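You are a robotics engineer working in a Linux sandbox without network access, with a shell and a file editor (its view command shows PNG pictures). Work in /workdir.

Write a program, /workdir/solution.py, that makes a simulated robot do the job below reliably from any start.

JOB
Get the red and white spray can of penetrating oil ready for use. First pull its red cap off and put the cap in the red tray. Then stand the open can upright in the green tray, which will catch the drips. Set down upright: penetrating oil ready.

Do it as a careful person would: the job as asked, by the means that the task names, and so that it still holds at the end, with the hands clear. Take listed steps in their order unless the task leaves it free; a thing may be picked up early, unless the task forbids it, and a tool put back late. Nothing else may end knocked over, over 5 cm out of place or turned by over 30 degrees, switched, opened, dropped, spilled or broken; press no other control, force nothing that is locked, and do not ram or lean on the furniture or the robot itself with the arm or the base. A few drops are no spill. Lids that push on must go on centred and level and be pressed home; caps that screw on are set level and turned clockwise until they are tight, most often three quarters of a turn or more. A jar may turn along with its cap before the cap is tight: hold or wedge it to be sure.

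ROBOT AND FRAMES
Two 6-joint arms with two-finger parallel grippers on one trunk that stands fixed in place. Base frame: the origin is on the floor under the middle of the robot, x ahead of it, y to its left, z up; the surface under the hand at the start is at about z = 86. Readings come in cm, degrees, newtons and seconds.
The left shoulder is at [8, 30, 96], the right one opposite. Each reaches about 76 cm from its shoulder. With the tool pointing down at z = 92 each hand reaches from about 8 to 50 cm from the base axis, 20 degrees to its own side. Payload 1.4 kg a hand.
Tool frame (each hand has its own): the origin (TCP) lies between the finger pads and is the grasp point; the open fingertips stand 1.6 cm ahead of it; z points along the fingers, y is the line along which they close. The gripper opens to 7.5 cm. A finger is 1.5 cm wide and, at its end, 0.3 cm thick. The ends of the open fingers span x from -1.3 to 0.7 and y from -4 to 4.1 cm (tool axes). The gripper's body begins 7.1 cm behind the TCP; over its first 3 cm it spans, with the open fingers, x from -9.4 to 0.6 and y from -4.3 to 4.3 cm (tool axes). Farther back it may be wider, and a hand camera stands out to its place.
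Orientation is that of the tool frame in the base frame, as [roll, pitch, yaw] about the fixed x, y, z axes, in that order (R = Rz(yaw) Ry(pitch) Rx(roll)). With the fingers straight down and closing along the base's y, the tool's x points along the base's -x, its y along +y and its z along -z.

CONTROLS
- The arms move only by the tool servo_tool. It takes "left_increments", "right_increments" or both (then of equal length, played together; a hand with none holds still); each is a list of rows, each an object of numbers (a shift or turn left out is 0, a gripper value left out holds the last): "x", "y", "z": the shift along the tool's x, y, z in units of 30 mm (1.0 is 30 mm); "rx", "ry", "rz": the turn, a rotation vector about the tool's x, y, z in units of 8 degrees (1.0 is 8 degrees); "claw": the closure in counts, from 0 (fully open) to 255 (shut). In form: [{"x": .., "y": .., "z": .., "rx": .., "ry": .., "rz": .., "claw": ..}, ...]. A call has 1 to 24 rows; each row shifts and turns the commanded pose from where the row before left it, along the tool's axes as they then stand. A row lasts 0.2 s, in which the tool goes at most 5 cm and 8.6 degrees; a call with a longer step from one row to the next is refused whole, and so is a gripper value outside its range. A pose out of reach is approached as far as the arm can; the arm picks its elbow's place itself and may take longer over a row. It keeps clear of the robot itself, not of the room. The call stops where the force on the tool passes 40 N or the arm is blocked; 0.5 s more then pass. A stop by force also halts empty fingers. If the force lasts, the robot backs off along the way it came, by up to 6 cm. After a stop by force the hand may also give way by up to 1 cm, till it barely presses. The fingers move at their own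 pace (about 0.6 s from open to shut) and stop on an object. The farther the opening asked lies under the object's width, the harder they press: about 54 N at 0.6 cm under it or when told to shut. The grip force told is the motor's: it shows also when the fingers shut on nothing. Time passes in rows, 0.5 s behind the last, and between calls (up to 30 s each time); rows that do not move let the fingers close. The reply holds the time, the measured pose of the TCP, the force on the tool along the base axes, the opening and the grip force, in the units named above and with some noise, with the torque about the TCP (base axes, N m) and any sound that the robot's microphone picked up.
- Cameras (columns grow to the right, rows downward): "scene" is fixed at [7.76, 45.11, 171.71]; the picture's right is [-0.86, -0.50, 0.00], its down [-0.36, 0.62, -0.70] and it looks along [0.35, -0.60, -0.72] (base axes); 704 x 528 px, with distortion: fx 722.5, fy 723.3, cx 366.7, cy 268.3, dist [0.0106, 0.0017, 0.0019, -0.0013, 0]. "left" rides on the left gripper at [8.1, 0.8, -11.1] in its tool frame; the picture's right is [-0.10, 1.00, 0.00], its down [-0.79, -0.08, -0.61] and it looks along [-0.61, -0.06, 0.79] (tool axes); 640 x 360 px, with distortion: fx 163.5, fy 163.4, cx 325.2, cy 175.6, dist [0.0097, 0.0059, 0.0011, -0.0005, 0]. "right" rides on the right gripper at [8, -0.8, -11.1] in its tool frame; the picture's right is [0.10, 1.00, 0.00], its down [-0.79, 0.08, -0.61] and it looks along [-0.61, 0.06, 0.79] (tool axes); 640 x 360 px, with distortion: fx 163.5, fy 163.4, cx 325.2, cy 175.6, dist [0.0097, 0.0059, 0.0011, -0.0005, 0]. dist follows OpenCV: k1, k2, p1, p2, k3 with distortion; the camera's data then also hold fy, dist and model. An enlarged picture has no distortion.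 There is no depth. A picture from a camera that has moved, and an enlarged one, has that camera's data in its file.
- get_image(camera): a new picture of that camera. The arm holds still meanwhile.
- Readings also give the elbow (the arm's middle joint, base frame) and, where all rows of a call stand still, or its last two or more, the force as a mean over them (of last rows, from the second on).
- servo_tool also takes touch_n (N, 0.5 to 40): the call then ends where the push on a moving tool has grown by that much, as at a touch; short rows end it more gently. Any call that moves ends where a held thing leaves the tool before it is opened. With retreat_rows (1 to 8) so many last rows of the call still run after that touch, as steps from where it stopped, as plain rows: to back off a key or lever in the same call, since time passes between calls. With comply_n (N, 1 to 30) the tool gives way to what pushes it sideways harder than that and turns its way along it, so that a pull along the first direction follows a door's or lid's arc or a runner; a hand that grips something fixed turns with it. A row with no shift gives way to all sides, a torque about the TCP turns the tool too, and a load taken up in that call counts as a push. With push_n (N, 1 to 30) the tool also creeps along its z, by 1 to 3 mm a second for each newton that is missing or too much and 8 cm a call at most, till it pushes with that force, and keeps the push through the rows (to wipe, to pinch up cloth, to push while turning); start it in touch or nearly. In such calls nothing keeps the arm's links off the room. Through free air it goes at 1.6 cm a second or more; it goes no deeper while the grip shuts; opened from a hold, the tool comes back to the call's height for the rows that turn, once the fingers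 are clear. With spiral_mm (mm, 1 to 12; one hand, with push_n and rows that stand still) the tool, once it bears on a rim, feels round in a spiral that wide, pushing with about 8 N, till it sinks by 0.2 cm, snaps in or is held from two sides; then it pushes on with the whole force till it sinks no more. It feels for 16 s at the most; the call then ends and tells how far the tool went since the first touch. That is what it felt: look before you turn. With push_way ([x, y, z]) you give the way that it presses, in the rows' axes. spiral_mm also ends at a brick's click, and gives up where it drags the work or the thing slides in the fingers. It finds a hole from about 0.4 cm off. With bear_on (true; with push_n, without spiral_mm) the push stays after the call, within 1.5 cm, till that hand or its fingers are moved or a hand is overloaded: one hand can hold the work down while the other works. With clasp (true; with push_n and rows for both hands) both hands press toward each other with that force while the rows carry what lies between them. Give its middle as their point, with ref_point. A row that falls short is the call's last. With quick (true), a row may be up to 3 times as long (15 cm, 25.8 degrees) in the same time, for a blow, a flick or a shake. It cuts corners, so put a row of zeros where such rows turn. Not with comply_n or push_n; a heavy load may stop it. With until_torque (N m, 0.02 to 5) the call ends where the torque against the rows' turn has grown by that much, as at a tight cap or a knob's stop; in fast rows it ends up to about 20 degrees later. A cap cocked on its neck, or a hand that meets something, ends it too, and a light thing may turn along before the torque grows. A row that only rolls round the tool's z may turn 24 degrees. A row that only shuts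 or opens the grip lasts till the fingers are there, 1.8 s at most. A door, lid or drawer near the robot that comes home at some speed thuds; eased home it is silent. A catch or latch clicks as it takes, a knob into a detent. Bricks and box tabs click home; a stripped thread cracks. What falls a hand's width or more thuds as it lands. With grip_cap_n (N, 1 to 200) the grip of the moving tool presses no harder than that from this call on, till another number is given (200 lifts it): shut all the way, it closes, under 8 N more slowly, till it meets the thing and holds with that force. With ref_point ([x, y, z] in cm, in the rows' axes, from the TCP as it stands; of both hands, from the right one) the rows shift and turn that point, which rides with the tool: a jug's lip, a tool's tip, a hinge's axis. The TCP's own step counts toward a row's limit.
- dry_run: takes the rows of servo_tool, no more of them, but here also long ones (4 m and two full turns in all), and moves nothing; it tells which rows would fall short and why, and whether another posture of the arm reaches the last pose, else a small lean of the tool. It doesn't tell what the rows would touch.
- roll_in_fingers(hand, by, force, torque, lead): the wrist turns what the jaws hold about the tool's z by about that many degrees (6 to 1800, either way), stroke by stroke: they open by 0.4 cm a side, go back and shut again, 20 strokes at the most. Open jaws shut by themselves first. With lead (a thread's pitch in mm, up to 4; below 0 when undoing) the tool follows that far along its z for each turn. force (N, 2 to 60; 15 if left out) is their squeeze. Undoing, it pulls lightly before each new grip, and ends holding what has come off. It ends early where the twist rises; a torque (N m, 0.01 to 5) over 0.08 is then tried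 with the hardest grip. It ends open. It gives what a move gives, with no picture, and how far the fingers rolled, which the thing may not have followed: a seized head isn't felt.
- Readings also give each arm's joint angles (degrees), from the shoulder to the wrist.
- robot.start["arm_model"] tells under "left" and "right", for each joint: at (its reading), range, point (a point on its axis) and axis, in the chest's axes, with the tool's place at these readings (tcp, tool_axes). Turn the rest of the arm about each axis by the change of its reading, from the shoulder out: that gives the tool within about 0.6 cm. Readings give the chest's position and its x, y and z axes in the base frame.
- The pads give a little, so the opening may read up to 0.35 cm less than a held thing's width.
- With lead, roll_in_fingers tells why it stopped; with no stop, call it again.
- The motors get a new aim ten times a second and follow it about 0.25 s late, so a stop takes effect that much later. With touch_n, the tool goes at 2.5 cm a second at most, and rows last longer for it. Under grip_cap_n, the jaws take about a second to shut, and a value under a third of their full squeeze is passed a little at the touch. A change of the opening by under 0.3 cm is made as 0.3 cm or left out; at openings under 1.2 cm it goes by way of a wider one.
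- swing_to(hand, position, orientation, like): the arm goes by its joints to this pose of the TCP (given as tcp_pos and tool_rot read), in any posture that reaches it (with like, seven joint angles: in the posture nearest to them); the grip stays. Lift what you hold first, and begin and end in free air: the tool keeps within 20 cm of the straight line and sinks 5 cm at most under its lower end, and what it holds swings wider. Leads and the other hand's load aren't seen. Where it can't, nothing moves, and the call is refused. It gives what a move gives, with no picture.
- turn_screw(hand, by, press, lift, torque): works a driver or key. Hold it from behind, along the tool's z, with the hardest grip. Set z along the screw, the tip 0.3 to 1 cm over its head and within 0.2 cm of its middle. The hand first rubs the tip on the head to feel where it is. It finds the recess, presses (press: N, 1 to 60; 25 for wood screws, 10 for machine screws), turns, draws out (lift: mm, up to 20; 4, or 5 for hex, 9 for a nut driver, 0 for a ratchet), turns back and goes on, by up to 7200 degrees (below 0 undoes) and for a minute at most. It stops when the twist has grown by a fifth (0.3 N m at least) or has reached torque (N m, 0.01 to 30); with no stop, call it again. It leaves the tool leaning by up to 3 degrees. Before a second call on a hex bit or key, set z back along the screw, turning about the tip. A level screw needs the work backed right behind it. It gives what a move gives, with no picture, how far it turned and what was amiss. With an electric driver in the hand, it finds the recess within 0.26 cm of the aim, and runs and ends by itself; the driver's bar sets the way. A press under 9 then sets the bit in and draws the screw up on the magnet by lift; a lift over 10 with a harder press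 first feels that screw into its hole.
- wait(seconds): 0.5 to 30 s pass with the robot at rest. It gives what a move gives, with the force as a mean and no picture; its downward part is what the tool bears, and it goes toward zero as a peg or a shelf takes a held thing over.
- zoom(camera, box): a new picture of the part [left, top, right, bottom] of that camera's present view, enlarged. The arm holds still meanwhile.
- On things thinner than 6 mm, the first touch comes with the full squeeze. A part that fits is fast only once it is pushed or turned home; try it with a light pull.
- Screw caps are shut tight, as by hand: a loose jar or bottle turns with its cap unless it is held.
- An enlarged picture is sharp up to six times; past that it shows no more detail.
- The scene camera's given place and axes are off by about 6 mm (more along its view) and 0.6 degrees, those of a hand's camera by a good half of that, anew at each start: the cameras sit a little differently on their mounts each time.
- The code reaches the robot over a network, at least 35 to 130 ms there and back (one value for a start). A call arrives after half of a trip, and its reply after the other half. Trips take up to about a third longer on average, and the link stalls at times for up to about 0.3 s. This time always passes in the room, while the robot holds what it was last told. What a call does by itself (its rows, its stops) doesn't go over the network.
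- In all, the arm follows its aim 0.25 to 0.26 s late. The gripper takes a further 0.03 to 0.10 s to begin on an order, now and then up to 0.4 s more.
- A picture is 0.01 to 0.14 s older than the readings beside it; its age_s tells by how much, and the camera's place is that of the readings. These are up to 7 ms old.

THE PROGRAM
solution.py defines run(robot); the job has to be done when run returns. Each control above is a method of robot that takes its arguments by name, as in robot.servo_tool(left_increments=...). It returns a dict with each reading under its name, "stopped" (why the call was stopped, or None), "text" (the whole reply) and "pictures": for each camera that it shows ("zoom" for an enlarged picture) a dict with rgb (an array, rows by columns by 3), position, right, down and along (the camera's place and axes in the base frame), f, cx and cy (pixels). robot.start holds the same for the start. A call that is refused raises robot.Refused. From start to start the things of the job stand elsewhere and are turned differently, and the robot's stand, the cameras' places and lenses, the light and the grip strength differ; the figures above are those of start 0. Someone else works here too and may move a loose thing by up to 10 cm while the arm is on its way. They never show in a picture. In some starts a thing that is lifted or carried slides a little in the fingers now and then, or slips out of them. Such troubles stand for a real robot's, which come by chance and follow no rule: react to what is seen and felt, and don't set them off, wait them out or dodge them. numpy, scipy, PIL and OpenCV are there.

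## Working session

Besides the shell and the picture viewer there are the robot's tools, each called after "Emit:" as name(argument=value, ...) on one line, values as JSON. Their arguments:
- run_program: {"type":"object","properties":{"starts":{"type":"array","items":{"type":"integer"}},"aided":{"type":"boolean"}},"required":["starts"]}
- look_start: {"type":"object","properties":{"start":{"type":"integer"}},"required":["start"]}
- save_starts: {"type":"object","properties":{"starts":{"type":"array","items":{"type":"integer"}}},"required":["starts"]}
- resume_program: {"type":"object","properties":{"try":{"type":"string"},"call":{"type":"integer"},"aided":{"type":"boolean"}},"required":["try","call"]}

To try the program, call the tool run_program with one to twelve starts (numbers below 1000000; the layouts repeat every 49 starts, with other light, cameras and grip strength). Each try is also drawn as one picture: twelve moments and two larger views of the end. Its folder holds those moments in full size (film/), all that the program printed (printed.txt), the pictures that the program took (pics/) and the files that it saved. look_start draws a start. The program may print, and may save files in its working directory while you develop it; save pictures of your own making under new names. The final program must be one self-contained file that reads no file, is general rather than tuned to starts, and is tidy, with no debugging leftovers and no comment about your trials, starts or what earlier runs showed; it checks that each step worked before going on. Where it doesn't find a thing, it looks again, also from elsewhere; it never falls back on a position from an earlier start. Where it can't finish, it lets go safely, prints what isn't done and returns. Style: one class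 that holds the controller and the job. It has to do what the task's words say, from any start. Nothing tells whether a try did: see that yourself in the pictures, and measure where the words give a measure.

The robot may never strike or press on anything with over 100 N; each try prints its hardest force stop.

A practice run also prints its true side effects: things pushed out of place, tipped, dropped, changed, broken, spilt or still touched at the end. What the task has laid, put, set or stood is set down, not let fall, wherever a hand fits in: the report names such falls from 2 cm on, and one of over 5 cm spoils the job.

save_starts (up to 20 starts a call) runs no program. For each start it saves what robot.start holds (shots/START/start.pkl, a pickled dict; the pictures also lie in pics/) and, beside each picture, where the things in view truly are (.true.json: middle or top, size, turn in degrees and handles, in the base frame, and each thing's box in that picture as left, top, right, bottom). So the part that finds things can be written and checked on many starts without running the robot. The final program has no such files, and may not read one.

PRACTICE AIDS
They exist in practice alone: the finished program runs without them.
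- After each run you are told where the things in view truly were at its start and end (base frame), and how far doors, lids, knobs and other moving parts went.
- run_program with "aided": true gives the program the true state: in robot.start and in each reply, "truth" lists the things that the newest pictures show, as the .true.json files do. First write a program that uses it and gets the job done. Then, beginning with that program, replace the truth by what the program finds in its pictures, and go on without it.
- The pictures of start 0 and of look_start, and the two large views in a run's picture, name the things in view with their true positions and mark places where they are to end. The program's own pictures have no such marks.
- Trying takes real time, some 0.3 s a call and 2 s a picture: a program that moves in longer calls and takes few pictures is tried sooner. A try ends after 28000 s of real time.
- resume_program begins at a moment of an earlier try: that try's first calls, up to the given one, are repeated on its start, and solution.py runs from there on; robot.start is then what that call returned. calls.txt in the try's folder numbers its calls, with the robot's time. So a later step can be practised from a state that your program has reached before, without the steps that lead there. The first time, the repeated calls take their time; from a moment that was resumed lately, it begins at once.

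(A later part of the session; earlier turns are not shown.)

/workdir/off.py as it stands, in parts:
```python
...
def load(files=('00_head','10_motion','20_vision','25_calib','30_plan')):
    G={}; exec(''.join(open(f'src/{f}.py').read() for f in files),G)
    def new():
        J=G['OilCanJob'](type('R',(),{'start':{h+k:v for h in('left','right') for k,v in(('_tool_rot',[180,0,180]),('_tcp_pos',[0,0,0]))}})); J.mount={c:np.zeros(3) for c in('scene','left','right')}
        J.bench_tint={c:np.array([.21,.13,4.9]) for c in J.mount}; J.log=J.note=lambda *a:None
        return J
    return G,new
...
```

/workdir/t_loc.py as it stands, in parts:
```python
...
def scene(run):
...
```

Emit:
run_program(starts=[20028,20063,20111,20142,20219,20238,20303,20370,20428,20442,20509,20544])

```text
start 20028: the program ran to its end; ended at 147 s after 121 calls; force stops 0; side effects: none; picture: runs/042_start20028/film.png
truly, at the start (base frame, cm): penetrating oil can middle [48.1, -2.8, 94.1], turned -100.0 degrees; reject tray top [72.1, 22.4, 86.4], turned -43.0 degrees; good tray top [62.1, -21.1, 86.4], turned -11.0 degrees; green pass tray middle [62.1, -21.1, 87.5], turned -11.0 degrees; lid middle [48.1, -2.8, 101.3], turned -100.0 degrees; red reject tray middle [72.1, 22.4, 87.5], turned -43.0 degrees; pliers middle [75.3, -33.2, 86.8], turned -80.0 degrees; hex key middle [76.0, -10.0, 86.2], turned -82.0 degrees; insulating tape middle [77.0, -46.0, 86.9], turned -90.0 degrees; scorched ring middle [76.0, 11.0, 86.3], turned -90.0 degrees; socket screw middle [73.5, 2.9, 86.5], turned -102.0 degrees; yellow clip tray middle [80.0, 47.0, 87.5], turned -90.0 degrees; spanner middle [82.0, -14.0, 86.4], turned -94.0 degrees
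truly, at the end (base frame, cm): penetrating oil can middle [62.6, -21.6, 94.5], turned -116.0 degrees; reject tray top [72.5, 22.6, 86.4], turned -43.0 degrees; good tray top [62.3, -21.0, 86.4], turned -12.0 degrees; green pass tray middle [62.3, -21.0, 87.5], turned -12.0 degrees
truly, parts that move: hand valve lever turns from -20 (shut) to 20 (open) degrees: -20 at the start, -20 to -20 on the way, -20 at the end; throttle knob turns from -90 (shut) to 90 (open) degrees: 90 at the start, 90 to 90 on the way, 90 at the end; gauge plunger slides from 0 (shut) to 40 (open) mm: -0 at the start, -0 to -0 on the way, -0 at the end; parts scale tare button slides from 0 (shut) to 2 (open) mm: -0 at the start, -0 to -0 on the way, -0 at the end
Penetrating oil ready.

start 20063: the program ran to its end; ended at 151 s after 122 calls; force stops 0; side effects: none; picture: runs/042_start20063/film.png
truly, at the start (base frame, cm): penetrating oil can middle [64.6, 8.6, 94.1], turned -163.0 degrees; reject tray top [72.6, 21.7, 86.4], turned 47.0 degrees; good tray top [60.0, -15.5, 86.4], turned 72.0 degrees; green pass tray middle [60.0, -15.5, 87.5], turned 72.0 degrees; red reject tray middle [72.6, 21.7, 87.5], turned 47.0 degrees; lid middle [64.6, 8.6, 101.3], turned -163.0 degrees; pliers middle [85.3, -33.2, 86.8], turned -80.0 degrees
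truly, at the end (base frame, cm): penetrating oil can middle [60.6, -14.9, 94.5], turned -148.0 degrees; reject tray top [72.9, 21.7, 86.4], turned 47.0 degrees; good tray top [60.4, -15.1, 86.4], turned 72.0 degrees; green pass tray middle [60.4, -15.1, 87.5], turned 72.0 degrees
Penetrating oil ready.

start 20111: the program ran to its end; ended at 153 s after 123 calls; force stops 0; side effects: none; picture: runs/042_start20111/film.png
truly, at the start (base frame, cm): penetrating oil can middle [60.8, -5.2, 94.1], turned 144.0 degrees; reject tray top [66.4, 20.6, 86.4], turned 171.0 degrees; good tray top [44.6, -6.8, 86.4], turned -3.0 degrees; green pass tray middle [44.6, -6.8, 87.5], turned -3.0 degrees; red reject tray middle [66.4, 20.6, 87.5], turned 171.0 degrees; pliers middle [70.3, -33.2, 86.8], turned -80.0 degrees; lid middle [60.8, -5.2, 101.3], turned 144.0 degrees; spring clip middle [71.5, 44.6, 86.6], turned -85.0 degrees; hex key middle [71.0, -10.0, 86.2], turned -82.0 degrees; insulating tape middle [72.0, -46.0, 86.9], turned -90.0 degrees; spring clip middle [73.2, 44.8, 86.6], turned 88.0 degrees; scorched ring middle [71.0, 11.0, 86.3], turned -90.0 degrees; spring clip middle [71.4, 49.5, 86.6], turned 91.0 degrees; spring clip middle [75.0, 45.0, 86.6], turned -92.0 degrees; spring clip middle [73.2, 49.5, 86.6], turned -89.0 degrees; yellow clip tray middle [75.0, 47.0, 87.5], turned -90.0 degrees
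truly, at the end (base frame, cm): penetrating oil can middle [45.2, -6.3, 94.5], turned 137.0 degrees; reject tray top [66.8, 20.6, 86.4], turned 171.0 degrees; good tray top [44.9, -6.4, 86.4], turned -4.0 degrees; green pass tray middle [44.9, -6.4, 87.5], turned -4.0 degrees
Penetrating oil ready.

start 20142: the program ran to its end; ended at 134 s after 113 calls; force stops 0; side effects: none; picture: runs/042_start20142/film.png
truly, at the start (base frame, cm): penetrating oil can middle [49.8, 3.2, 94.1], turned 36.0 degrees; reject tray top [57.2, 19.7, 86.4], turned -76.0 degrees; good tray top [53.3, -14.9, 86.4], turned 144.0 degrees; red reject tray middle [57.2, 19.7, 87.5], turned -76.0 degrees; green pass tray middle [53.3, -14.9, 87.5], turned 144.0 degrees; lid middle [49.8, 3.2, 101.3], turned 36.0 degrees; pliers middle [75.3, -23.2, 86.8], turned -80.0 degrees; scorched ring middle [76.0, 21.0, 86.3], turned -90.0 degrees; socket screw middle [73.5, 12.9, 86.5], turned -102.0 degrees; insulating tape middle [77.0, -36.0, 86.9], turned -90.0 degrees; scorched ring middle [81.0, 19.8, 86.3], turned -90.0 degrees; socket screw middle [78.7, 10.4, 86.5], turned -66.0 degrees; socket screw middle [82.2, 14.8, 86.5], turned -21.0 degrees
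truly, at the end (base frame, cm): penetrating oil can middle [53.7, -13.5, 94.5], turned 27.0 degrees; reject tray top [57.5, 19.3, 86.4], turned -76.0 degrees; good tray top [53.5, -14.7, 86.4], turned 143.0 degrees; lid middle [58.0, 19.1, 88.7], turned 85.0 degrees; green pass tray middle [53.5, -14.7, 87.5], turned 143.0 degrees; red reject tray middle [57.5, 19.3, 87.5], turned -76.0 degrees
Penetrating oil ready.

start 20219: the program ran to its end; ended at 145 s after 121 calls; force stops 0; side effects: none; picture: runs/042_start20219/film.png
truly, at the start (base frame, cm): penetrating oil can middle [52.9, 10.2, 94.1], turned -156.0 degrees; reject tray top [55.7, 25.6, 86.4], turned -129.0 degrees; good tray top [48.3, -16.1, 86.4], turned -156.0 degrees; green pass tray middle [48.3, -16.1, 87.5], turned -156.0 degrees; red reject tray middle [55.7, 25.6, 87.5], turned -129.0 degrees; pliers middle [65.3, -28.2, 86.8], turned -80.0 degrees; lid middle [52.9, 10.2, 101.3], turned -156.0 degrees; insulating tape middle [67.0, -41.0, 86.9], turned -90.0 degrees; scorched ring middle [66.0, 16.0, 86.3], turned -90.0 degrees; socket screw middle [63.5, 7.9, 86.5], turned -102.0 degrees; hex key middle [66.0, -5.0, 86.2], turned -82.0 degrees; scorched ring middle [71.0, 14.8, 86.3], turned -90.0 degrees; steel setting disc middle [75.0, -30.0, 86.5], turned -90.0 degrees; yellow clip tray middle [70.0, 52.0, 87.5], turned -90.0 degrees; spanner middle [72.0, -9.0, 86.4], turned -94.0 degrees; socket screw middle [68.7, 5.4, 86.5], turned -66.0 degrees
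truly, at the end (base frame, cm): penetrating oil can middle [49.3, -15.9, 94.5], turned -167.0 degrees; reject tray top [56.1, 25.4, 86.4], turned -129.0 degrees; green pass tray middle [48.7, -15.8, 87.5], turned -157.0 degrees; lid middle [55.8, 25.3, 88.7], turned -117.0 degrees; red reject tray middle [56.1, 25.4, 87.5], turned -129.0 degrees; pliers middle [65.3, -28.2, 86.8], turned -80.0 degrees
truly, parts that move: parts scale tare button slides from 0 (shut) to 2 (open) mm: -0 at the start, -0 to -0 on the way, -0 at the end; throttle knob turns from -90 (shut) to 90 (open) degrees: 90 at the start, 90 to 90 on the way, 90 at the end
Penetrating oil ready.

start 20238: the program ran to its end; ended at 176 s after 148 calls; force stops 0; side effects: none; picture: runs/042_start20238/film.png
truly, at the start (base frame, cm): penetrating oil can middle [52.0, 0.2, 94.1], turned 165.0 degrees; reject tray top [54.0, 33.4, 86.4], turned -128.0 degrees; good tray top [39.3, -12.1, 86.4], turned 176.0 degrees; red reject tray middle [54.0, 33.4, 87.5], turned -128.0 degrees; green pass tray middle [39.3, -12.1, 87.5], turned 176.0 degrees; pliers middle [60.3, -28.2, 86.8], turned -80.0 degrees; scorched ring middle [61.0, 16.0, 86.3], turned -90.0 degrees; socket screw middle [58.5, 7.9, 86.5], turned -102.0 degrees; scorched ring middle [66.0, 14.8, 86.3], turned -90.0 degrees; hex key middle [61.0, -5.0, 86.2], turned -82.0 degrees; spring clip middle [61.4, 54.5, 86.6], turned 91.0 degrees; yellow clip tray middle [65.0, 52.0, 87.5], turned -90.0 degrees; spring clip middle [63.2, 54.5, 86.6], turned -89.0 degrees; socket screw middle [67.2, 9.8, 86.5], turned -21.0 degrees; spanner middle [67.0, -9.0, 86.4], turned -94.0 degrees; socket screw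 middle [63.7, 5.4, 86.5], turned -66.0 degrees
truly, at the end (base frame, cm): penetrating oil can middle [40.2, -11.5, 94.5], turned 141.0 degrees; reject tray top [54.3, 33.1, 86.4], turned -128.0 degrees; good tray top [39.7, -11.7, 86.4], turned 176.0 degrees; green pass tray middle [39.7, -11.7, 87.5], turned 176.0 degrees; lid middle [54.6, 33.2, 88.7], turned -155.0 degrees; red reject tray middle [54.3, 33.1, 87.5], turned -128.0 degrees; pliers middle [60.3, -28.2, 86.8], turned -80.0 degrees; insulating tape middle [62.0, -41.0, 86.9], turned -90.0 degrees; scorched ring middle [61.0, 16.0, 86.3], turned -90.0 degrees; socket screw middle [58.5, 7.9, 86.5], turned -102.0 degrees
truly, parts that move: parts scale tare button slides from 0 (shut) to 2 (open) mm: -0 at the start, -0 to -0 on the way, -0 at the end; gauge plunger slides from 0 (shut) to 40 (open) mm: -0 at the start, -0 to -0 on the way, -0 at the end; throttle knob turns from -90 (shut) to 90 (open) degrees: 90 at the start, 90 to 90 on the way, 90 at the end; hand valve lever turns from -20 (shut) to 20 (open) degrees: -20 at the start, -20 to -20 on the way, -20 at the end
Setback: the load has slid in the right hand.
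Penetrating oil ready.

start 20303: the program ran to its end; ended at 144 s after 118 calls; force stops 0; side effects: none; picture: runs/042_start20303/film.png
truly, at the start (base frame, cm): penetrating oil can middle [42.2, 2.7, 94.1], turned -126.0 degrees; reject tray top [53.7, 22.4, 86.4], turned -162.0 degrees; good tray top [50.3, -23.3, 86.4], turned -107.0 degrees; green pass tray middle [50.3, -23.3, 87.5], turned -107.0 degrees; red reject tray middle [53.7, 22.4, 87.5], turned -162.0 degrees; pliers middle [65.3, -38.2, 86.8], turned -80.0 degrees; spring clip middle [66.5, 39.6, 86.6], turned -85.0 degrees; hex key middle [66.0, -15.0, 86.2], turned -82.0 degrees; lid middle [42.2, 2.7, 101.3], turned -126.0 degrees; spring clip middle [68.2, 39.8, 86.6], turned 88.0 degrees; spring clip middle [66.4, 44.5, 86.6], turned 91.0 degrees; spring clip middle [68.2, 44.5, 86.6], turned -89.0 degrees; yellow clip tray middle [70.0, 42.0, 87.5], turned -90.0 degrees; spanner middle [72.0, -19.0, 86.4], turned -94.0 degrees; insulating tape middle [67.0, -51.0, 86.9], turned -90.0 degrees; scorched ring middle [66.0, 6.0, 86.3], turned -90.0 degrees
truly, at the end (base frame, cm): penetrating oil can middle [50.8, -23.4, 94.5], turned -162.0 degrees; reject tray top [53.8, 22.3, 86.4], turned -162.0 degrees; good tray top [50.6, -23.1, 86.4], turned -107.0 degrees; green pass tray middle [50.6, -23.1, 87.5], turned -107.0 degrees; lid middle [53.6, 22.1, 88.7], turned -97.0 degrees; red reject tray middle [53.8, 22.3, 87.5], turned -162.0 degrees; pliers middle [65.3, -38.2, 86.8], turned -80.0 degrees; spring clip middle [66.5, 39.6, 86.6], turned -85.0 degrees
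truly, parts that move: blue release sleeve slides from 0 (shut) to 5 (open) mm: -0 at the start, -0 to -0 on the way, -0 at the end; hand valve lever turns from -20 (shut) to 20 (open) degrees: -20 at the start, -20 to -20 on the way, -20 at the end; throttle knob turns from -90 (shut) to 90 (open) degrees: 90 at the start, 90 to 90 on the way, 90 at the end
Penetrating oil ready.

start 20370: the program ran to its end; ended at 284 s after 208 calls; force stops 0; side effects: none; picture: runs/042_start20370/film.png
truly, at the start (base frame, cm): penetrating oil can middle [42.0, -2.4, 94.1], turned 102.0 degrees; reject tray top [35.4, 20.8, 86.4], turned -94.0 degrees; good tray top [46.8, -22.1, 86.4], turned 10.0 degrees; red reject tray middle [35.4, 20.8, 87.5], turned -94.0 degrees; green pass tray middle [46.8, -22.1, 87.5], turned 10.0 degrees; spring clip middle [63.2, 44.8, 86.6], turned 88.0 degrees; spring clip middle [65.0, 45.0, 86.6], turned -92.0 degrees; scorched ring middle [61.0, 11.0, 86.3], turned -90.0 degrees; spring clip middle [66.8, 44.8, 86.6], turned -87.0 degrees; yellow clip tray middle [65.0, 47.0, 87.5], turned -90.0 degrees; spring clip middle [63.2, 49.5, 86.6], turned -89.0 degrees; spring clip middle [68.6, 45.1, 86.6], turned 86.0 degrees; spring clip middle [65.0, 49.7, 86.6], turned -85.0 degrees; scorched ring middle [66.0, 9.8, 86.3], turned -90.0 degrees; spring clip middle [66.8, 49.2, 86.6], turned 91.0 degrees; air silencer middle [77.0, 33.0, 91.0], turned -90.0 degrees
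truly, at the end (base frame, cm): penetrating oil can middle [47.4, -21.5, 94.5], turned 131.0 degrees; reject tray top [36.1, 20.0, 86.4], turned -94.0 degrees; good tray top [46.9, -21.9, 86.4], turned 10.0 degrees; lid middle [36.8, 19.6, 88.7], turned -153.0 degrees; red reject tray middle [36.1, 20.0, 87.5], turned -94.0 degrees; green pass tray middle [46.9, -21.9, 87.5], turned 10.0 degrees; pliers middle [60.3, -33.2, 86.8], turned -80.0 degrees; spring clip middle [63.2, 44.8, 86.6], turned 88.0 degrees; insulating tape middle [62.0, -46.0, 86.9], turned -90.0 degrees; scorched ring middle [61.0, 11.0, 86.3], turned -90.0 degrees; hex key middle [61.0, -10.0, 86.2], turned -82.0 degrees; spring clip middle [65.0, 45.0, 86.6], turned -92.0 degrees; spring clip middle [63.2, 49.5, 86.6], turned -89.0 degrees
truly, parts that move: blue release sleeve slides from 0 (shut) to 5 (open) mm: -0 at the start, -0 to -0 on the way, -0 at the end; clip feeder switch turns from -22 (shut) to 22 (open) degrees: -22 at the start, -22 to -22 on the way, -22 at the end; clip feeder speed dial turns from -120 (shut) to 120 (open) degrees: 0 at the start, 0 to 0 on the way, 0 at the end; hand valve lever turns from -20 (shut) to 20 (open) degrees: -20 at the start, -20 to -20 on the way, -20 at the end; throttle knob turns from -90 (shut) to 90 (open) degrees: 90 at the start, 90 to 90 on the way, 90 at the end; gauge plunger slides from 0 (shut) to 40 (open) mm: -0 at the start, -0 to -0 on the way, -0 at the end
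Setback: the can or a tray is not in sight.
Setback: the can or a tray is not in sight.
Setback: the can or a tray is not in sight.
Setback: the can or a tray is not in sight.
Setback: the open can has been moved.
Setback: the can or a tray is not in sight.
Setback: the can or a tray is not in sight.
Setback: the can or a tray is not in sight.
Setback: the can or a tray is not in sight.
Setback: the can or a tray is not in sight.
Not done: the can does not stand in the green tray.

start 20428: the program ran to its end; ended at 148 s after 128 calls; force stops 0; side effects: none; picture: runs/042_start20428/film.png
truly, at the start (base frame, cm): penetrating oil can middle [48.1, -4.8, 94.1], turned 130.0 degrees; reject tray top [54.2, 19.9, 86.4], turned -90.0 degrees; good tray top [49.4, -20.7, 86.4], turned -33.0 degrees; green pass tray middle [49.4, -20.7, 87.5], turned -33.0 degrees; red reject tray middle [54.2, 19.9, 87.5], turned -90.0 degrees; lid middle [48.1, -4.8, 101.3], turned 130.0 degrees; pliers middle [70.3, -38.2, 86.8], turned -80.0 degrees; hex key middle [71.0, -15.0, 86.2], turned -82.0 degrees; yellow clip tray middle [75.0, 42.0, 87.5], turned -90.0 degrees; spanner middle [77.0, -19.0, 86.4], turned -94.0 degrees; insulating tape middle [72.0, -51.0, 86.9], turned -90.0 degrees; scorched ring middle [71.0, 6.0, 86.3], turned -90.0 degrees; socket screw middle [68.5, -2.1, 86.5], turned -102.0 degrees; steel setting disc middle [80.0, -40.0, 86.5], turned -90.0 degrees; socket screw middle [73.7, -4.6, 86.5], turned -66.0 degrees; scorched ring middle [76.0, 4.8, 86.3], turned -90.0 degrees
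truly, at the end (base frame, cm): penetrating oil can middle [50.0, -21.4, 94.5], turned 130.0 degrees; reject tray top [54.4, 19.7, 86.4], turned -90.0 degrees; good tray top [49.6, -20.5, 86.4], turned -33.0 degrees; green pass tray middle [49.6, -20.5, 87.5], turned -33.0 degrees; lid middle [54.6, 19.4, 88.7], turned -174.0 degrees; red reject tray middle [54.4, 19.7, 87.5], turned -90.0 degrees
Penetrating oil ready.

start 20442: the program ran to its end; ended at 143 s after 117 calls; force stops 0; side effects: none; picture: runs/042_start20442/film.png
truly, at the start (base frame, cm): penetrating oil can middle [53.3, 5.0, 94.1], turned 63.0 degrees; reject tray top [51.2, 29.3, 86.4], turned 63.0 degrees; good tray top [59.7, -27.0, 86.4], turned 86.0 degrees; red reject tray middle [51.2, 29.3, 87.5], turned 63.0 degrees; green pass tray middle [59.7, -27.0, 87.5], turned 86.0 degrees; pliers middle [70.3, -33.2, 86.8], turned -80.0 degrees; lid middle [53.3, 5.0, 101.3], turned 63.0 degrees; spring clip middle [71.5, 44.6, 86.6], turned -85.0 degrees; hex key middle [71.0, -10.0, 86.2], turned -82.0 degrees; insulating tape middle [72.0, -46.0, 86.9], turned -90.0 degrees; spring clip middle [73.2, 44.8, 86.6], turned 88.0 degrees; scorched ring middle [71.0, 11.0, 86.3], turned -90.0 degrees; spring clip middle [71.4, 49.5, 86.6], turned 91.0 degrees; spring clip middle [75.0, 45.0, 86.6], turned -92.0 degrees; spring clip middle [73.2, 49.5, 86.6], turned -89.0 degrees; yellow clip tray middle [75.0, 47.0, 87.5], turned -90.0 degrees
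truly, at the end (base frame, cm): penetrating oil can middle [60.5, -27.0, 94.5], turned 18.0 degrees; reject tray top [51.5, 29.1, 86.4], turned 63.0 degrees; lid middle [51.8, 29.3, 88.7], turned 106.0 degrees; red reject tray middle [51.5, 29.1, 87.5], turned 63.0 degrees; green pass tray middle [60.2, -26.9, 87.5], turned 86.0 degrees
truly, parts that move: throttle knob turns from -90 (shut) to 90 (open) degrees: 90 at the start, 90 to 90 on the way, 90 at the end; hand valve lever turns from -20 (shut) to 20 (open) degrees: -20 at the start, -20 to -20 on the way, -20 at the end; gauge plunger slides from 0 (shut) to 40 (open) mm: -0 at the start, -0 to -0 on the way, -0 at the end
Penetrating oil ready.

start 20509: the program ran to its end; ended at 428 s after 368 calls; force stops 0; side effects: none; picture: runs/042_start20509/film.png
truly, at the start (base frame, cm): penetrating oil can middle [47.7, 2.5, 94.1], turned 64.0 degrees; reject tray top [51.7, 15.1, 86.4], turned -10.0 degrees; good tray top [43.3, -16.6, 86.4], turned -92.0 degrees; green pass tray middle [43.3, -16.6, 87.5], turned -92.0 degrees; red reject tray middle [51.7, 15.1, 87.5], turned -10.0 degrees; scorched ring middle [66.0, 16.0, 86.3], turned -90.0 degrees; lid middle [47.7, 2.5, 101.3], turned 64.0 degrees; socket screw middle [63.5, 7.9, 86.5], turned -102.0 degrees; scorched ring middle [71.0, 14.8, 86.3], turned -90.0 degrees; hex key middle [66.0, -5.0, 86.2], turned -82.0 degrees; steel setting disc middle [75.0, -30.0, 86.5], turned -90.0 degrees; yellow clip tray middle [70.0, 52.0, 87.5], turned -90.0 degrees; socket screw middle [68.7, 5.4, 86.5], turned -66.0 degrees; socket screw middle [72.2, 9.8, 86.5], turned -21.0 degrees; spanner middle [72.0, -9.0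, 86.4], turned -94.0 degrees; spring clip middle [73.6, 50.1, 86.6], turned 86.0 degrees
truly, at the end (base frame, cm): penetrating oil can middle [43.6, -16.3, 94.5], turned 152.0 degrees; reject tray top [52.8, 11.5, 86.4], turned -13.0 degrees; good tray top [43.6, -16.3, 86.4], turned -92.0 degrees; green pass tray middle [43.6, -16.3, 87.5], turned -92.0 degrees; lid middle [52.6, 10.8, 88.7], turned 6.0 degrees; red reject tray middle [52.8, 11.5, 87.5], turned -13.0 degrees; pliers middle [65.3, -28.2, 86.8], turned -80.0 degrees
truly, parts that move: parts scale tare button slides from 0 (shut) to 2 (open) mm: -0 at the start, -0 to -0 on the way, -0 at the end; clip feeder speed dial turns from -120 (shut) to 120 (open) degrees: 0 at the start, 0 to 0 on the way, 0 at the end; ring feeder switch turns from -22 (shut) to 22 (open) degrees: -22 at the start, -22 to -22 on the way, -22 at the end; blue zero button slides from 0 (shut) to 4 (open) mm: -0 at the start, -0 to -0 on the way, -0 at the end; console start button slides from 0 (shut) to 4 (open) mm: -0 at the start, -0 to -0 on the way, -0 at the end; clip feeder switch turns from -22 (shut) to 22 (open) degrees: -22 at the start, -22 to -22 on the way, -22 at the end; hand valve lever turns from -20 (shut) to 20 (open) degrees: -20 at the start, -20 to -20 on the way, -20 at the end; blue release sleeve slides from 0 (shut) to 5 (open) mm: -0 at the start, -0 to -0 on the way, -0 at the end
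Setback: the load has slid in the right hand.
Setback: the cap does not get into the red tray.
Setback: the right hand has lost its load.
Setback: the right hand has lost its load.
Penetrating oil ready.

start 20544: the program ran to its end; ended at 147 s after 122 calls; force stops 0; side effects: none; picture: runs/042_start20544/film.png
truly, at the start (base frame, cm): penetrating oil can middle [52.7, 12.0, 94.1], turned 176.0 degrees; reject tray top [55.7, 29.7, 86.4], turned 177.0 degrees; good tray top [58.8, -11.9, 86.4], turned 86.0 degrees; red reject tray middle [55.7, 29.7, 87.5], turned 177.0 degrees; lid middle [52.7, 12.0, 101.3], turned 176.0 degrees; green pass tray middle [58.8, -11.9, 87.5], turned 86.0 degrees; pliers middle [70.3, -28.2, 86.8], turned -80.0 degrees; insulating tape middle [72.0, -41.0, 86.9], turned -90.0 degrees; scorched ring middle [71.0, 16.0, 86.3], turned -90.0 degrees; socket screw middle [68.5, 7.9, 86.5], turned -102.0 degrees; hex key middle [71.0, -5.0, 86.2], turned -82.0 degrees; spring clip middle [73.2, 49.8, 86.6], turned 88.0 degrees; scorched ring middle [76.0, 14.8, 86.3], turned -90.0 degrees; spring clip middle [71.4, 54.5, 86.6], turned 91.0 degrees; steel setting disc middle [80.0, -30.0, 86.5], turned -90.0 degrees; spring clip middle [75.0, 50.0, 86.6], turned -92.0 degrees
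truly, at the end (base frame, cm): penetrating oil can middle [58.9, -11.3, 94.5], turned 166.0 degrees; reject tray top [55.9, 29.5, 86.4], turned 177.0 degrees; lid middle [56.2, 29.2, 88.7], turned -143.0 degrees; red reject tray middle [55.9, 29.5, 87.5], turned 177.0 degrees; green pass tray middle [58.9, -11.8, 87.5], turned 85.0 degrees
truly, parts that move: parts scale tare button slides from 0 (shut) to 2 (open) mm: -0 at the start, -0 to -0 on the way, -0 at the end; hand valve lever turns from -20 (shut) to 20 (open) degrees: -20 at the start, -20 to -20 on the way, -20 at the end; throttle knob turns from -90 (shut) to 90 (open) degrees: 90 at the start, 90 to 90 on the way, 90 at the end
Penetrating oil ready.
```

View /workdir/runs/042_start20370/film.png

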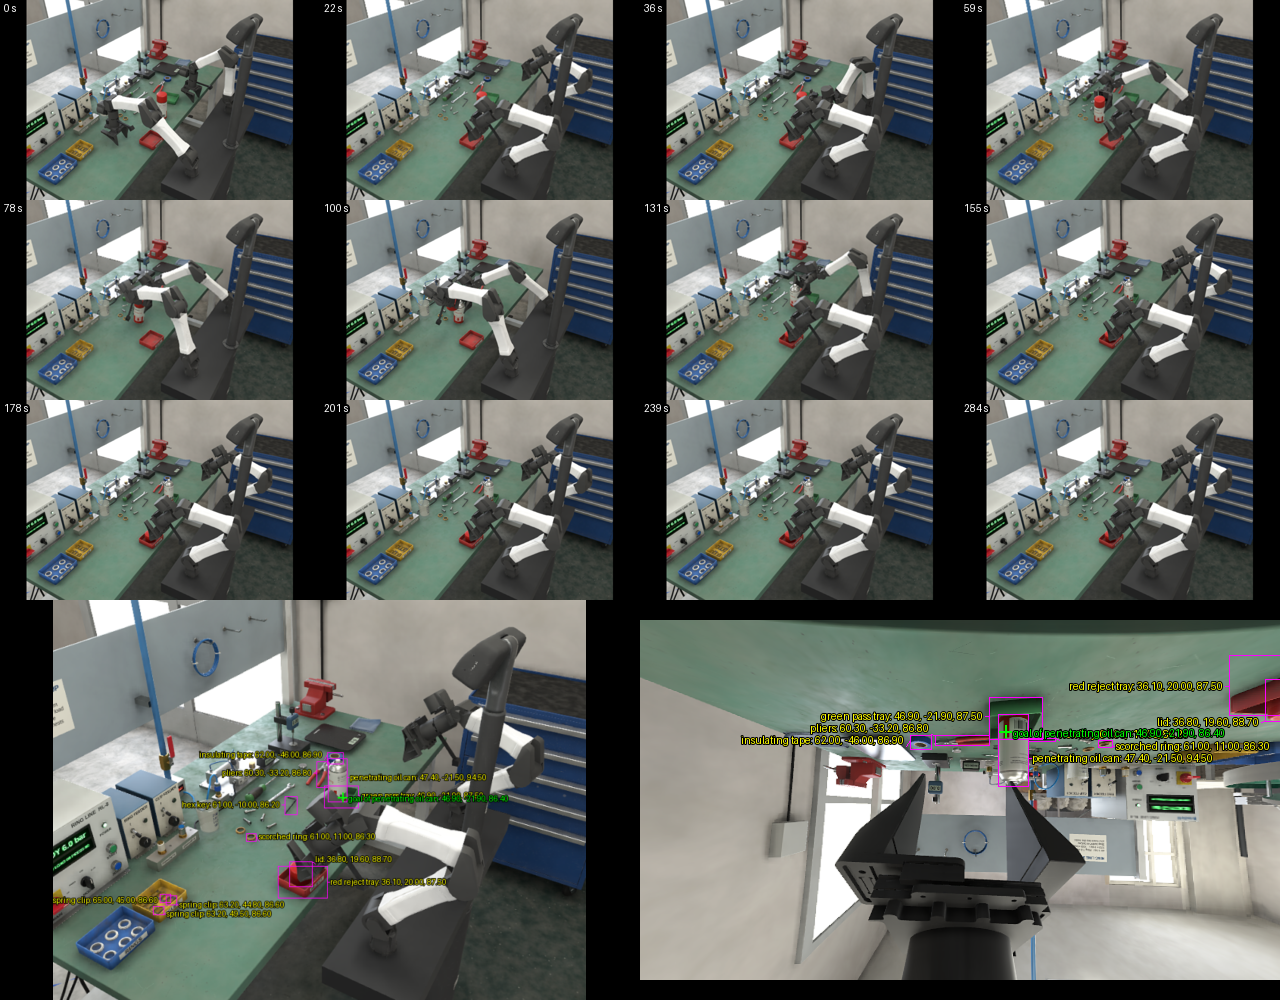

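View /workdir/runs/042_start20509/film.png

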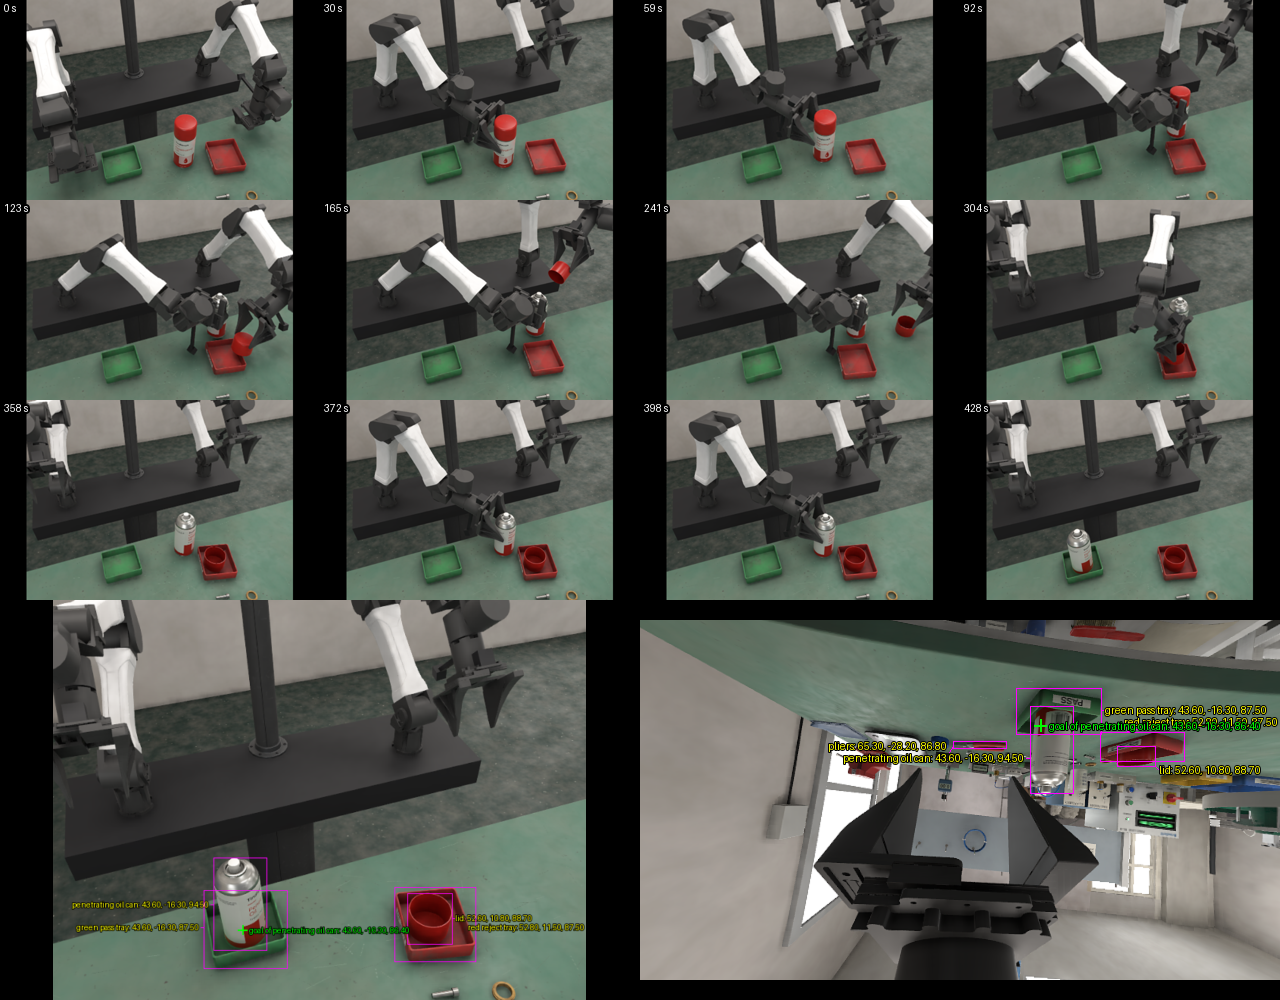

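```bash
cd /workdir; for s in 20370 20509; do ls runs/042_start$s/pics/*.png | xargs -n1 basename | sed 's/.png//;s/_\(.\).*/\1/' | tr '\n' ' '; echo; done; cat mkreplay.sh replay_tail.py
```

```text
000l 000r 000s 006z 011z 013s 015r 019s 020r 022r 025r 027r 029r 031r 034s 037r 039r 042r 044r 048r 059r 060s 066l 068l 070l 073l 075l 077l 098l 100s 102l 104l 114l 121s 124r 126r 129r 131r 133r 134s 150s 152r 156l 158s 160r 163l 166s 168r 171l 174s 176r 179l 182s 184r 187l 191s 192r 194r 200s 202r 205l 207s 209r 212l 214s 216r 219l 221s 223r 226l 228s 230r 233l 
000l 000r 000s 004z 009z 011s 013s 014r 016r 018r 021r 023r 025r 027s 030r 035r 046s 048s 049r 051r 053r 056r 058r 060r 062s 065r 069r 071r 073r 084r 085s 091l 093l 095l 097l 100l 102l 104l 116l 119s 126l 130l 135l 139l 143l 150s 156l 159l 164l 166l 171s 177l 181l 183l 186l 188l 193s 201l 206s 214l 257s 259l 261l 263l 265l 267l 269l 271l 275l 276s 282l 285l 294l 306s 308s 309r 311r 313r 315r 317r 319r 321s 325r 327r 329r 337s 339s 340r 342r 344r 346r 348r 350r 352s 360s 362s 363r 365r 367r 369r 371r 373r 375s 378r 381r 383r 385r 386s 400s 
#!/bin/bash
cd /workdir; cat src/[0-9]*.py replay_tail.py > solution.py; echo "$1" >> solution.py; python -c "import solution"


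def run(robot):
    job = Dev(Spy(robot))
    job.aim['right'] = job.pose('right')
    def state(tag):
        r = job.robot.get_image(camera='scene')
        can = [t for t in r['truth'] if t['name'] == 'penetrating oil can']
        print(tag, job.now['time'], job.now['right_tcp_pos'], job.now['right_finger_gap'], [(c['centre'], c.get('tilt')) for c in can])
    p, R = job.pose('right')
    print(robot.start['time'], p, job.heading('right'))
    if FORCE:
        job.shut_hand('right', FORCE)
        print('grip', job.now['right_grasp_force'])
    for way in WAYS:
        leg = way
        p, R = job.aim['right']
        ok = job.steer('right', p + np.array(way[:3]), job.yawed(way[3]) @ R, SPEED)
        print([l[:110] for l in job.now['text'].split('\n') if l.startswith(('heard', 'stopped'))])
        state(leg)
        if not ok or job.now['right_finger_gap'] < 6:
            break
    robot.wait(seconds=1.5)
    state('end')
```

```bash
cd /workdir && python - <<'E'
from PIL import Image, ImageDraw
import glob,os,json,numpy as np
np.set_printoptions(precision=1,suppress=True)
d='runs/042_start20509/pics/'
ns=['085_scene','116_left','119_scene','126_left','130_left','135_left','139_left','143_left','150_scene','156_left','159_left','164_left','166_left','171_scene','177_left','181_left']
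W,H=360,220
im=Image.new('RGB',(W*4,H*4))
for i,n in enumerate(ns):
    a=Image.open(d+n+'.png').convert('RGB')
    a=(a.crop((130,40,520,280)) if 'left' in n else a.crop((250,200,704,480))).resize((W,H))
    ImageDraw.Draw(a).text((3,3),n,fill='yellow'); im.paste(a,(i%4*W,i//4*H))
    j=json.load(open(d+n+'.json'))
    if 'left' in n:
        A=np.column_stack([j['right'],j['down'],j['along']])
        T=np.column_stack([[-0.10,1,0],[-0.79,-0.08,-0.61],[-0.61,-0.06,0.79]])
        R=A@np.linalg.inv(T); p=np.array(j['position'])-R@[8.1,.8,-11.1]
        print(n,p,'h%.0f p%.0f'%(np.degrees(np.arctan2(-R[0,1],R[1,1])),np.degrees(np.arcsin(-R[2,2]))))
j=json.load(open(d+'084_right.json')); A=np.column_stack([j['right'],j['down'],j['along']])
T=np.column_stack([[0.10,1,0],[-0.79,0.08,-0.61],[-0.61,0.06,0.79]]); R=A@np.linalg.inv(T)
print('right',np.array(j['position'])-R@[8,-.8,-11.1],np.degrees(np.arctan2(-R[0,1],R[1,1])))
im.save('v/m1.png')
E
sed -n 100,135p runs/042_start20509/calls.txt | tr '\n' ';'
```

```text
116_left [ 38.6  18.2 108.9] h-67 p30
126_left [51.8 21.2 94.6] h-84 p30
130_left [52.4 16.3 94.7] h-84 p36
135_left [52.5 15.3 94.7] h-83 p35
139_left [52.5 15.2 94.7] h-83 p35
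143_left [52.4 15.2 94.7] h-83 p35
156_left [50.9 20.4 94.7] h-80 p35
159_left [51.5 16.9 94.8] h-80 p32
164_left [54.4 14.  95.1] h-82 p29
166_left [51.7 16.5 94.5] h-80 p31
177_left [51.6 21.7 95.1] h-80 p31
181_left [51.8 16.  94.7] h-80 p32
right [41.1 16.5 94.3] 113.80428525423054
100 112.1 s servo_tool;101 114.1 s servo_tool;102 114.1 s get_image;103 116.3 s servo_tool;104 116.3 s get_image;105 117.9 s servo_tool;106 119.6 s servo_tool;107 120.4 s servo_tool;108 121.2 s servo_tool;109 123.2 s servo_tool;110 123.2 s get_image;111 125.3 s servo_tool;112 126.4 s servo_tool;113 127.6 s servo_tool;114 127.6 s get_image;115 128.9 s servo_tool;116 129.9 s servo_tool;117 130.6 s servo_tool;118 130.7 s get_image;119 131.6 s servo_tool;120 132.3 s servo_tool;121 133.1 s servo_tool;122 133.2 s get_image;123 134.1 s servo_tool;124 134.8 s servo_tool;125 135.6 s servo_tool;126 135.6 s get_image;127 136.9 s servo_tool;128 137.7 s servo_tool;129 138.9 s servo_tool;130 141.5 s servo_tool;131 142.6 s servo_tool;132 142.7 s get_image;133 144.1 s servo_tool;134 145.9 s servo_tool;135 146.6 s servo_tool;
```

View /workdir/v/m1.png

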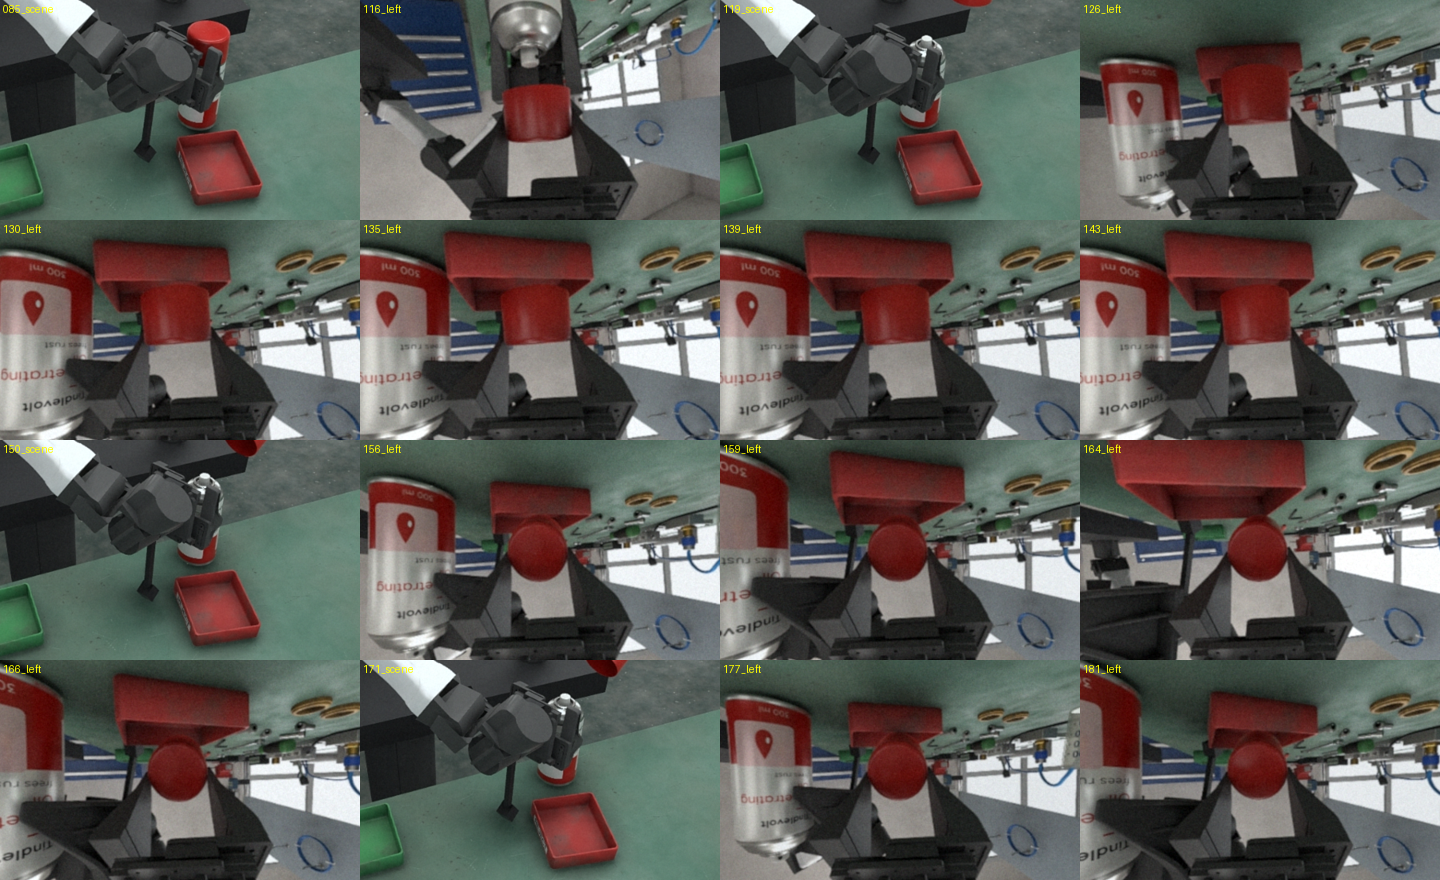

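```bash
cd /workdir && python - <<'E'
from PIL import Image, ImageDraw
import glob,os,json,numpy as np
np.set_printoptions(precision=1,suppress=True)
d='runs/042_start20509/pics/'
ns=['206_scene','257_scene','275_left','276_scene','282_left','285_left','294_left','306_scene']
W,H=360,220
im=Image.new('RGB',(W*4,H*2))
for i,n in enumerate(ns):
    a=Image.open(d+n+'.png').convert('RGB')
    a=(a.crop((130,40,520,280)) if 'left' in n else a.crop((250,220,704,500))).resize((W,H))
    ImageDraw.Draw(a).text((3,3),n,fill='yellow'); im.paste(a,(i%4*W,i//4*H))
    j=json.load(open(d+n+'.json'))
    if 'left' in n:
        A=np.column_stack([j['right'],j['down'],j['along']])
        T=np.column_stack([[-0.10,1,0],[-0.79,-0.08,-0.61],[-0.61,-0.06,0.79]])
        R=A@np.linalg.inv(T); p=np.array(j['position'])-R@[8.1,.8,-11.1]
        print(n,p,'h%.0f p%.0f'%(np.degrees(np.arctan2(-R[0,1],R[1,1])),np.degrees(np.arcsin(-R[2,2]))))
im.save('v/m1.png')
seen={}
for f in glob.glob('runs/*/pics/000_scene.json')+glob.glob('shots/*/pics/*scene.json'):
    s=int(f.split('/')[1].split('start')[-1]); j=json.load(open(f)); seen[s]=j['position']
E=np.array(list(seen.values())); v=E-[48,0,86]
az=np.degrees(np.arctan2(v[:,1],v[:,0])); el=np.degrees(np.arctan2(v[:,2],np.hypot(v[:,0],v[:,1])))
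print(len(E)); o=np.argsort(el)
print([(list(seen)[i],int(az[i]),int(el[i]),int(np.linalg.norm(v[i]))) for i in o[:22]])
print(np.histogram(az,np.arange(-180,181,30))[0], np.histogram(el,np.arange(10,91,10))[0])
E
```

```text
275_left [45.9 34.6 94.9] h-40 p41
282_left [48.4  8.3 95.1] h40 p39
285_left [51.7 10.5 94.2] h40 p41
294_left [52.7 10.7 90.2] h41 p39
104
[(20370, 122, 37, 178), (13594, 48, 37, 126), (2, 90, 37, 99), (15315, -45, 40, 120), (48, 62, 40, 98), (25, -24, 40, 94), (20111, -42, 40, 91), (11525, -44, 41, 129), (17, 49, 41, 91), (62, -11, 41, 93), (107, 66, 42, 101), (7, 38, 43, 130), (20238, -61, 43, 90), (15659, 58, 43, 92), (18755, -65, 43, 86), (20219, -30, 44, 91), (11, 28, 44, 89), (6, -75, 44, 91), (16003, -82, 45, 92), (9, 40, 45, 136), (41, 21, 45, 91), (20063, 109, 45, 129)]
[ 0  3  4  8 22  9 17 17 10  9  5  0] [ 0  0  3 36 48 17  0  0]
```

View /workdir/v/m1.png

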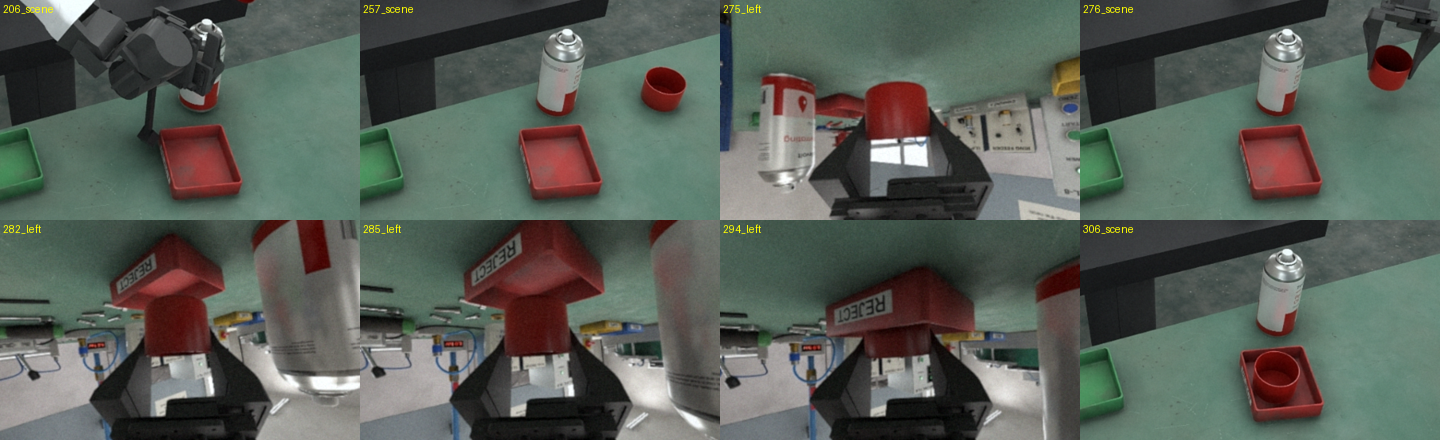

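```bash
cd /workdir && python - <<'E'
from PIL import Image, ImageDraw
import glob,os,json,numpy as np
np.set_printoptions(precision=1,suppress=True)
d='runs/042_start20509/pics/'
ns=['183_left','186_left','188_left','193_scene','201_left','214_left']
W,H=300,180
im=Image.new('RGB',(W*3,H*2))
for i,n in enumerate(ns):
    a=Image.open(d+n+'.png').convert('RGB')
    a=(a.crop((130,20,520,260)) if 'left' in n else a.crop((250,220,704,500))).resize((W,H))
    ImageDraw.Draw(a).text((3,3),n,fill='yellow'); im.paste(a,(i%3*W,i//3*H))
    j=json.load(open(d+n+'.json'))
    if 'left' in n:
        A=np.column_stack([j['right'],j['down'],j['along']])
        T=np.column_stack([[-0.10,1,0],[-0.79,-0.08,-0.61],[-0.61,-0.06,0.79]])
        R=A@np.linalg.inv(T); p=np.array(j['position'])-R@[8.1,.8,-11.1]
        print(n,p,'h%.0f p%.0f'%(np.degrees(np.arctan2(-R[0,1],R[1,1])),np.degrees(np.arcsin(-R[2,2]))))
im.save('v/m1.png')
E
```

```text
183_left [51.9 13.8 95.2] h-80 p31
186_left [56.4 10.4 97.5] h-82 p29
188_left [52.3 13.4 94.4] h-80 p30
201_left [ 44.9   8.9 110.6] h30 p30
214_left [ 44.4   8.4 110.8] h31 p30
```

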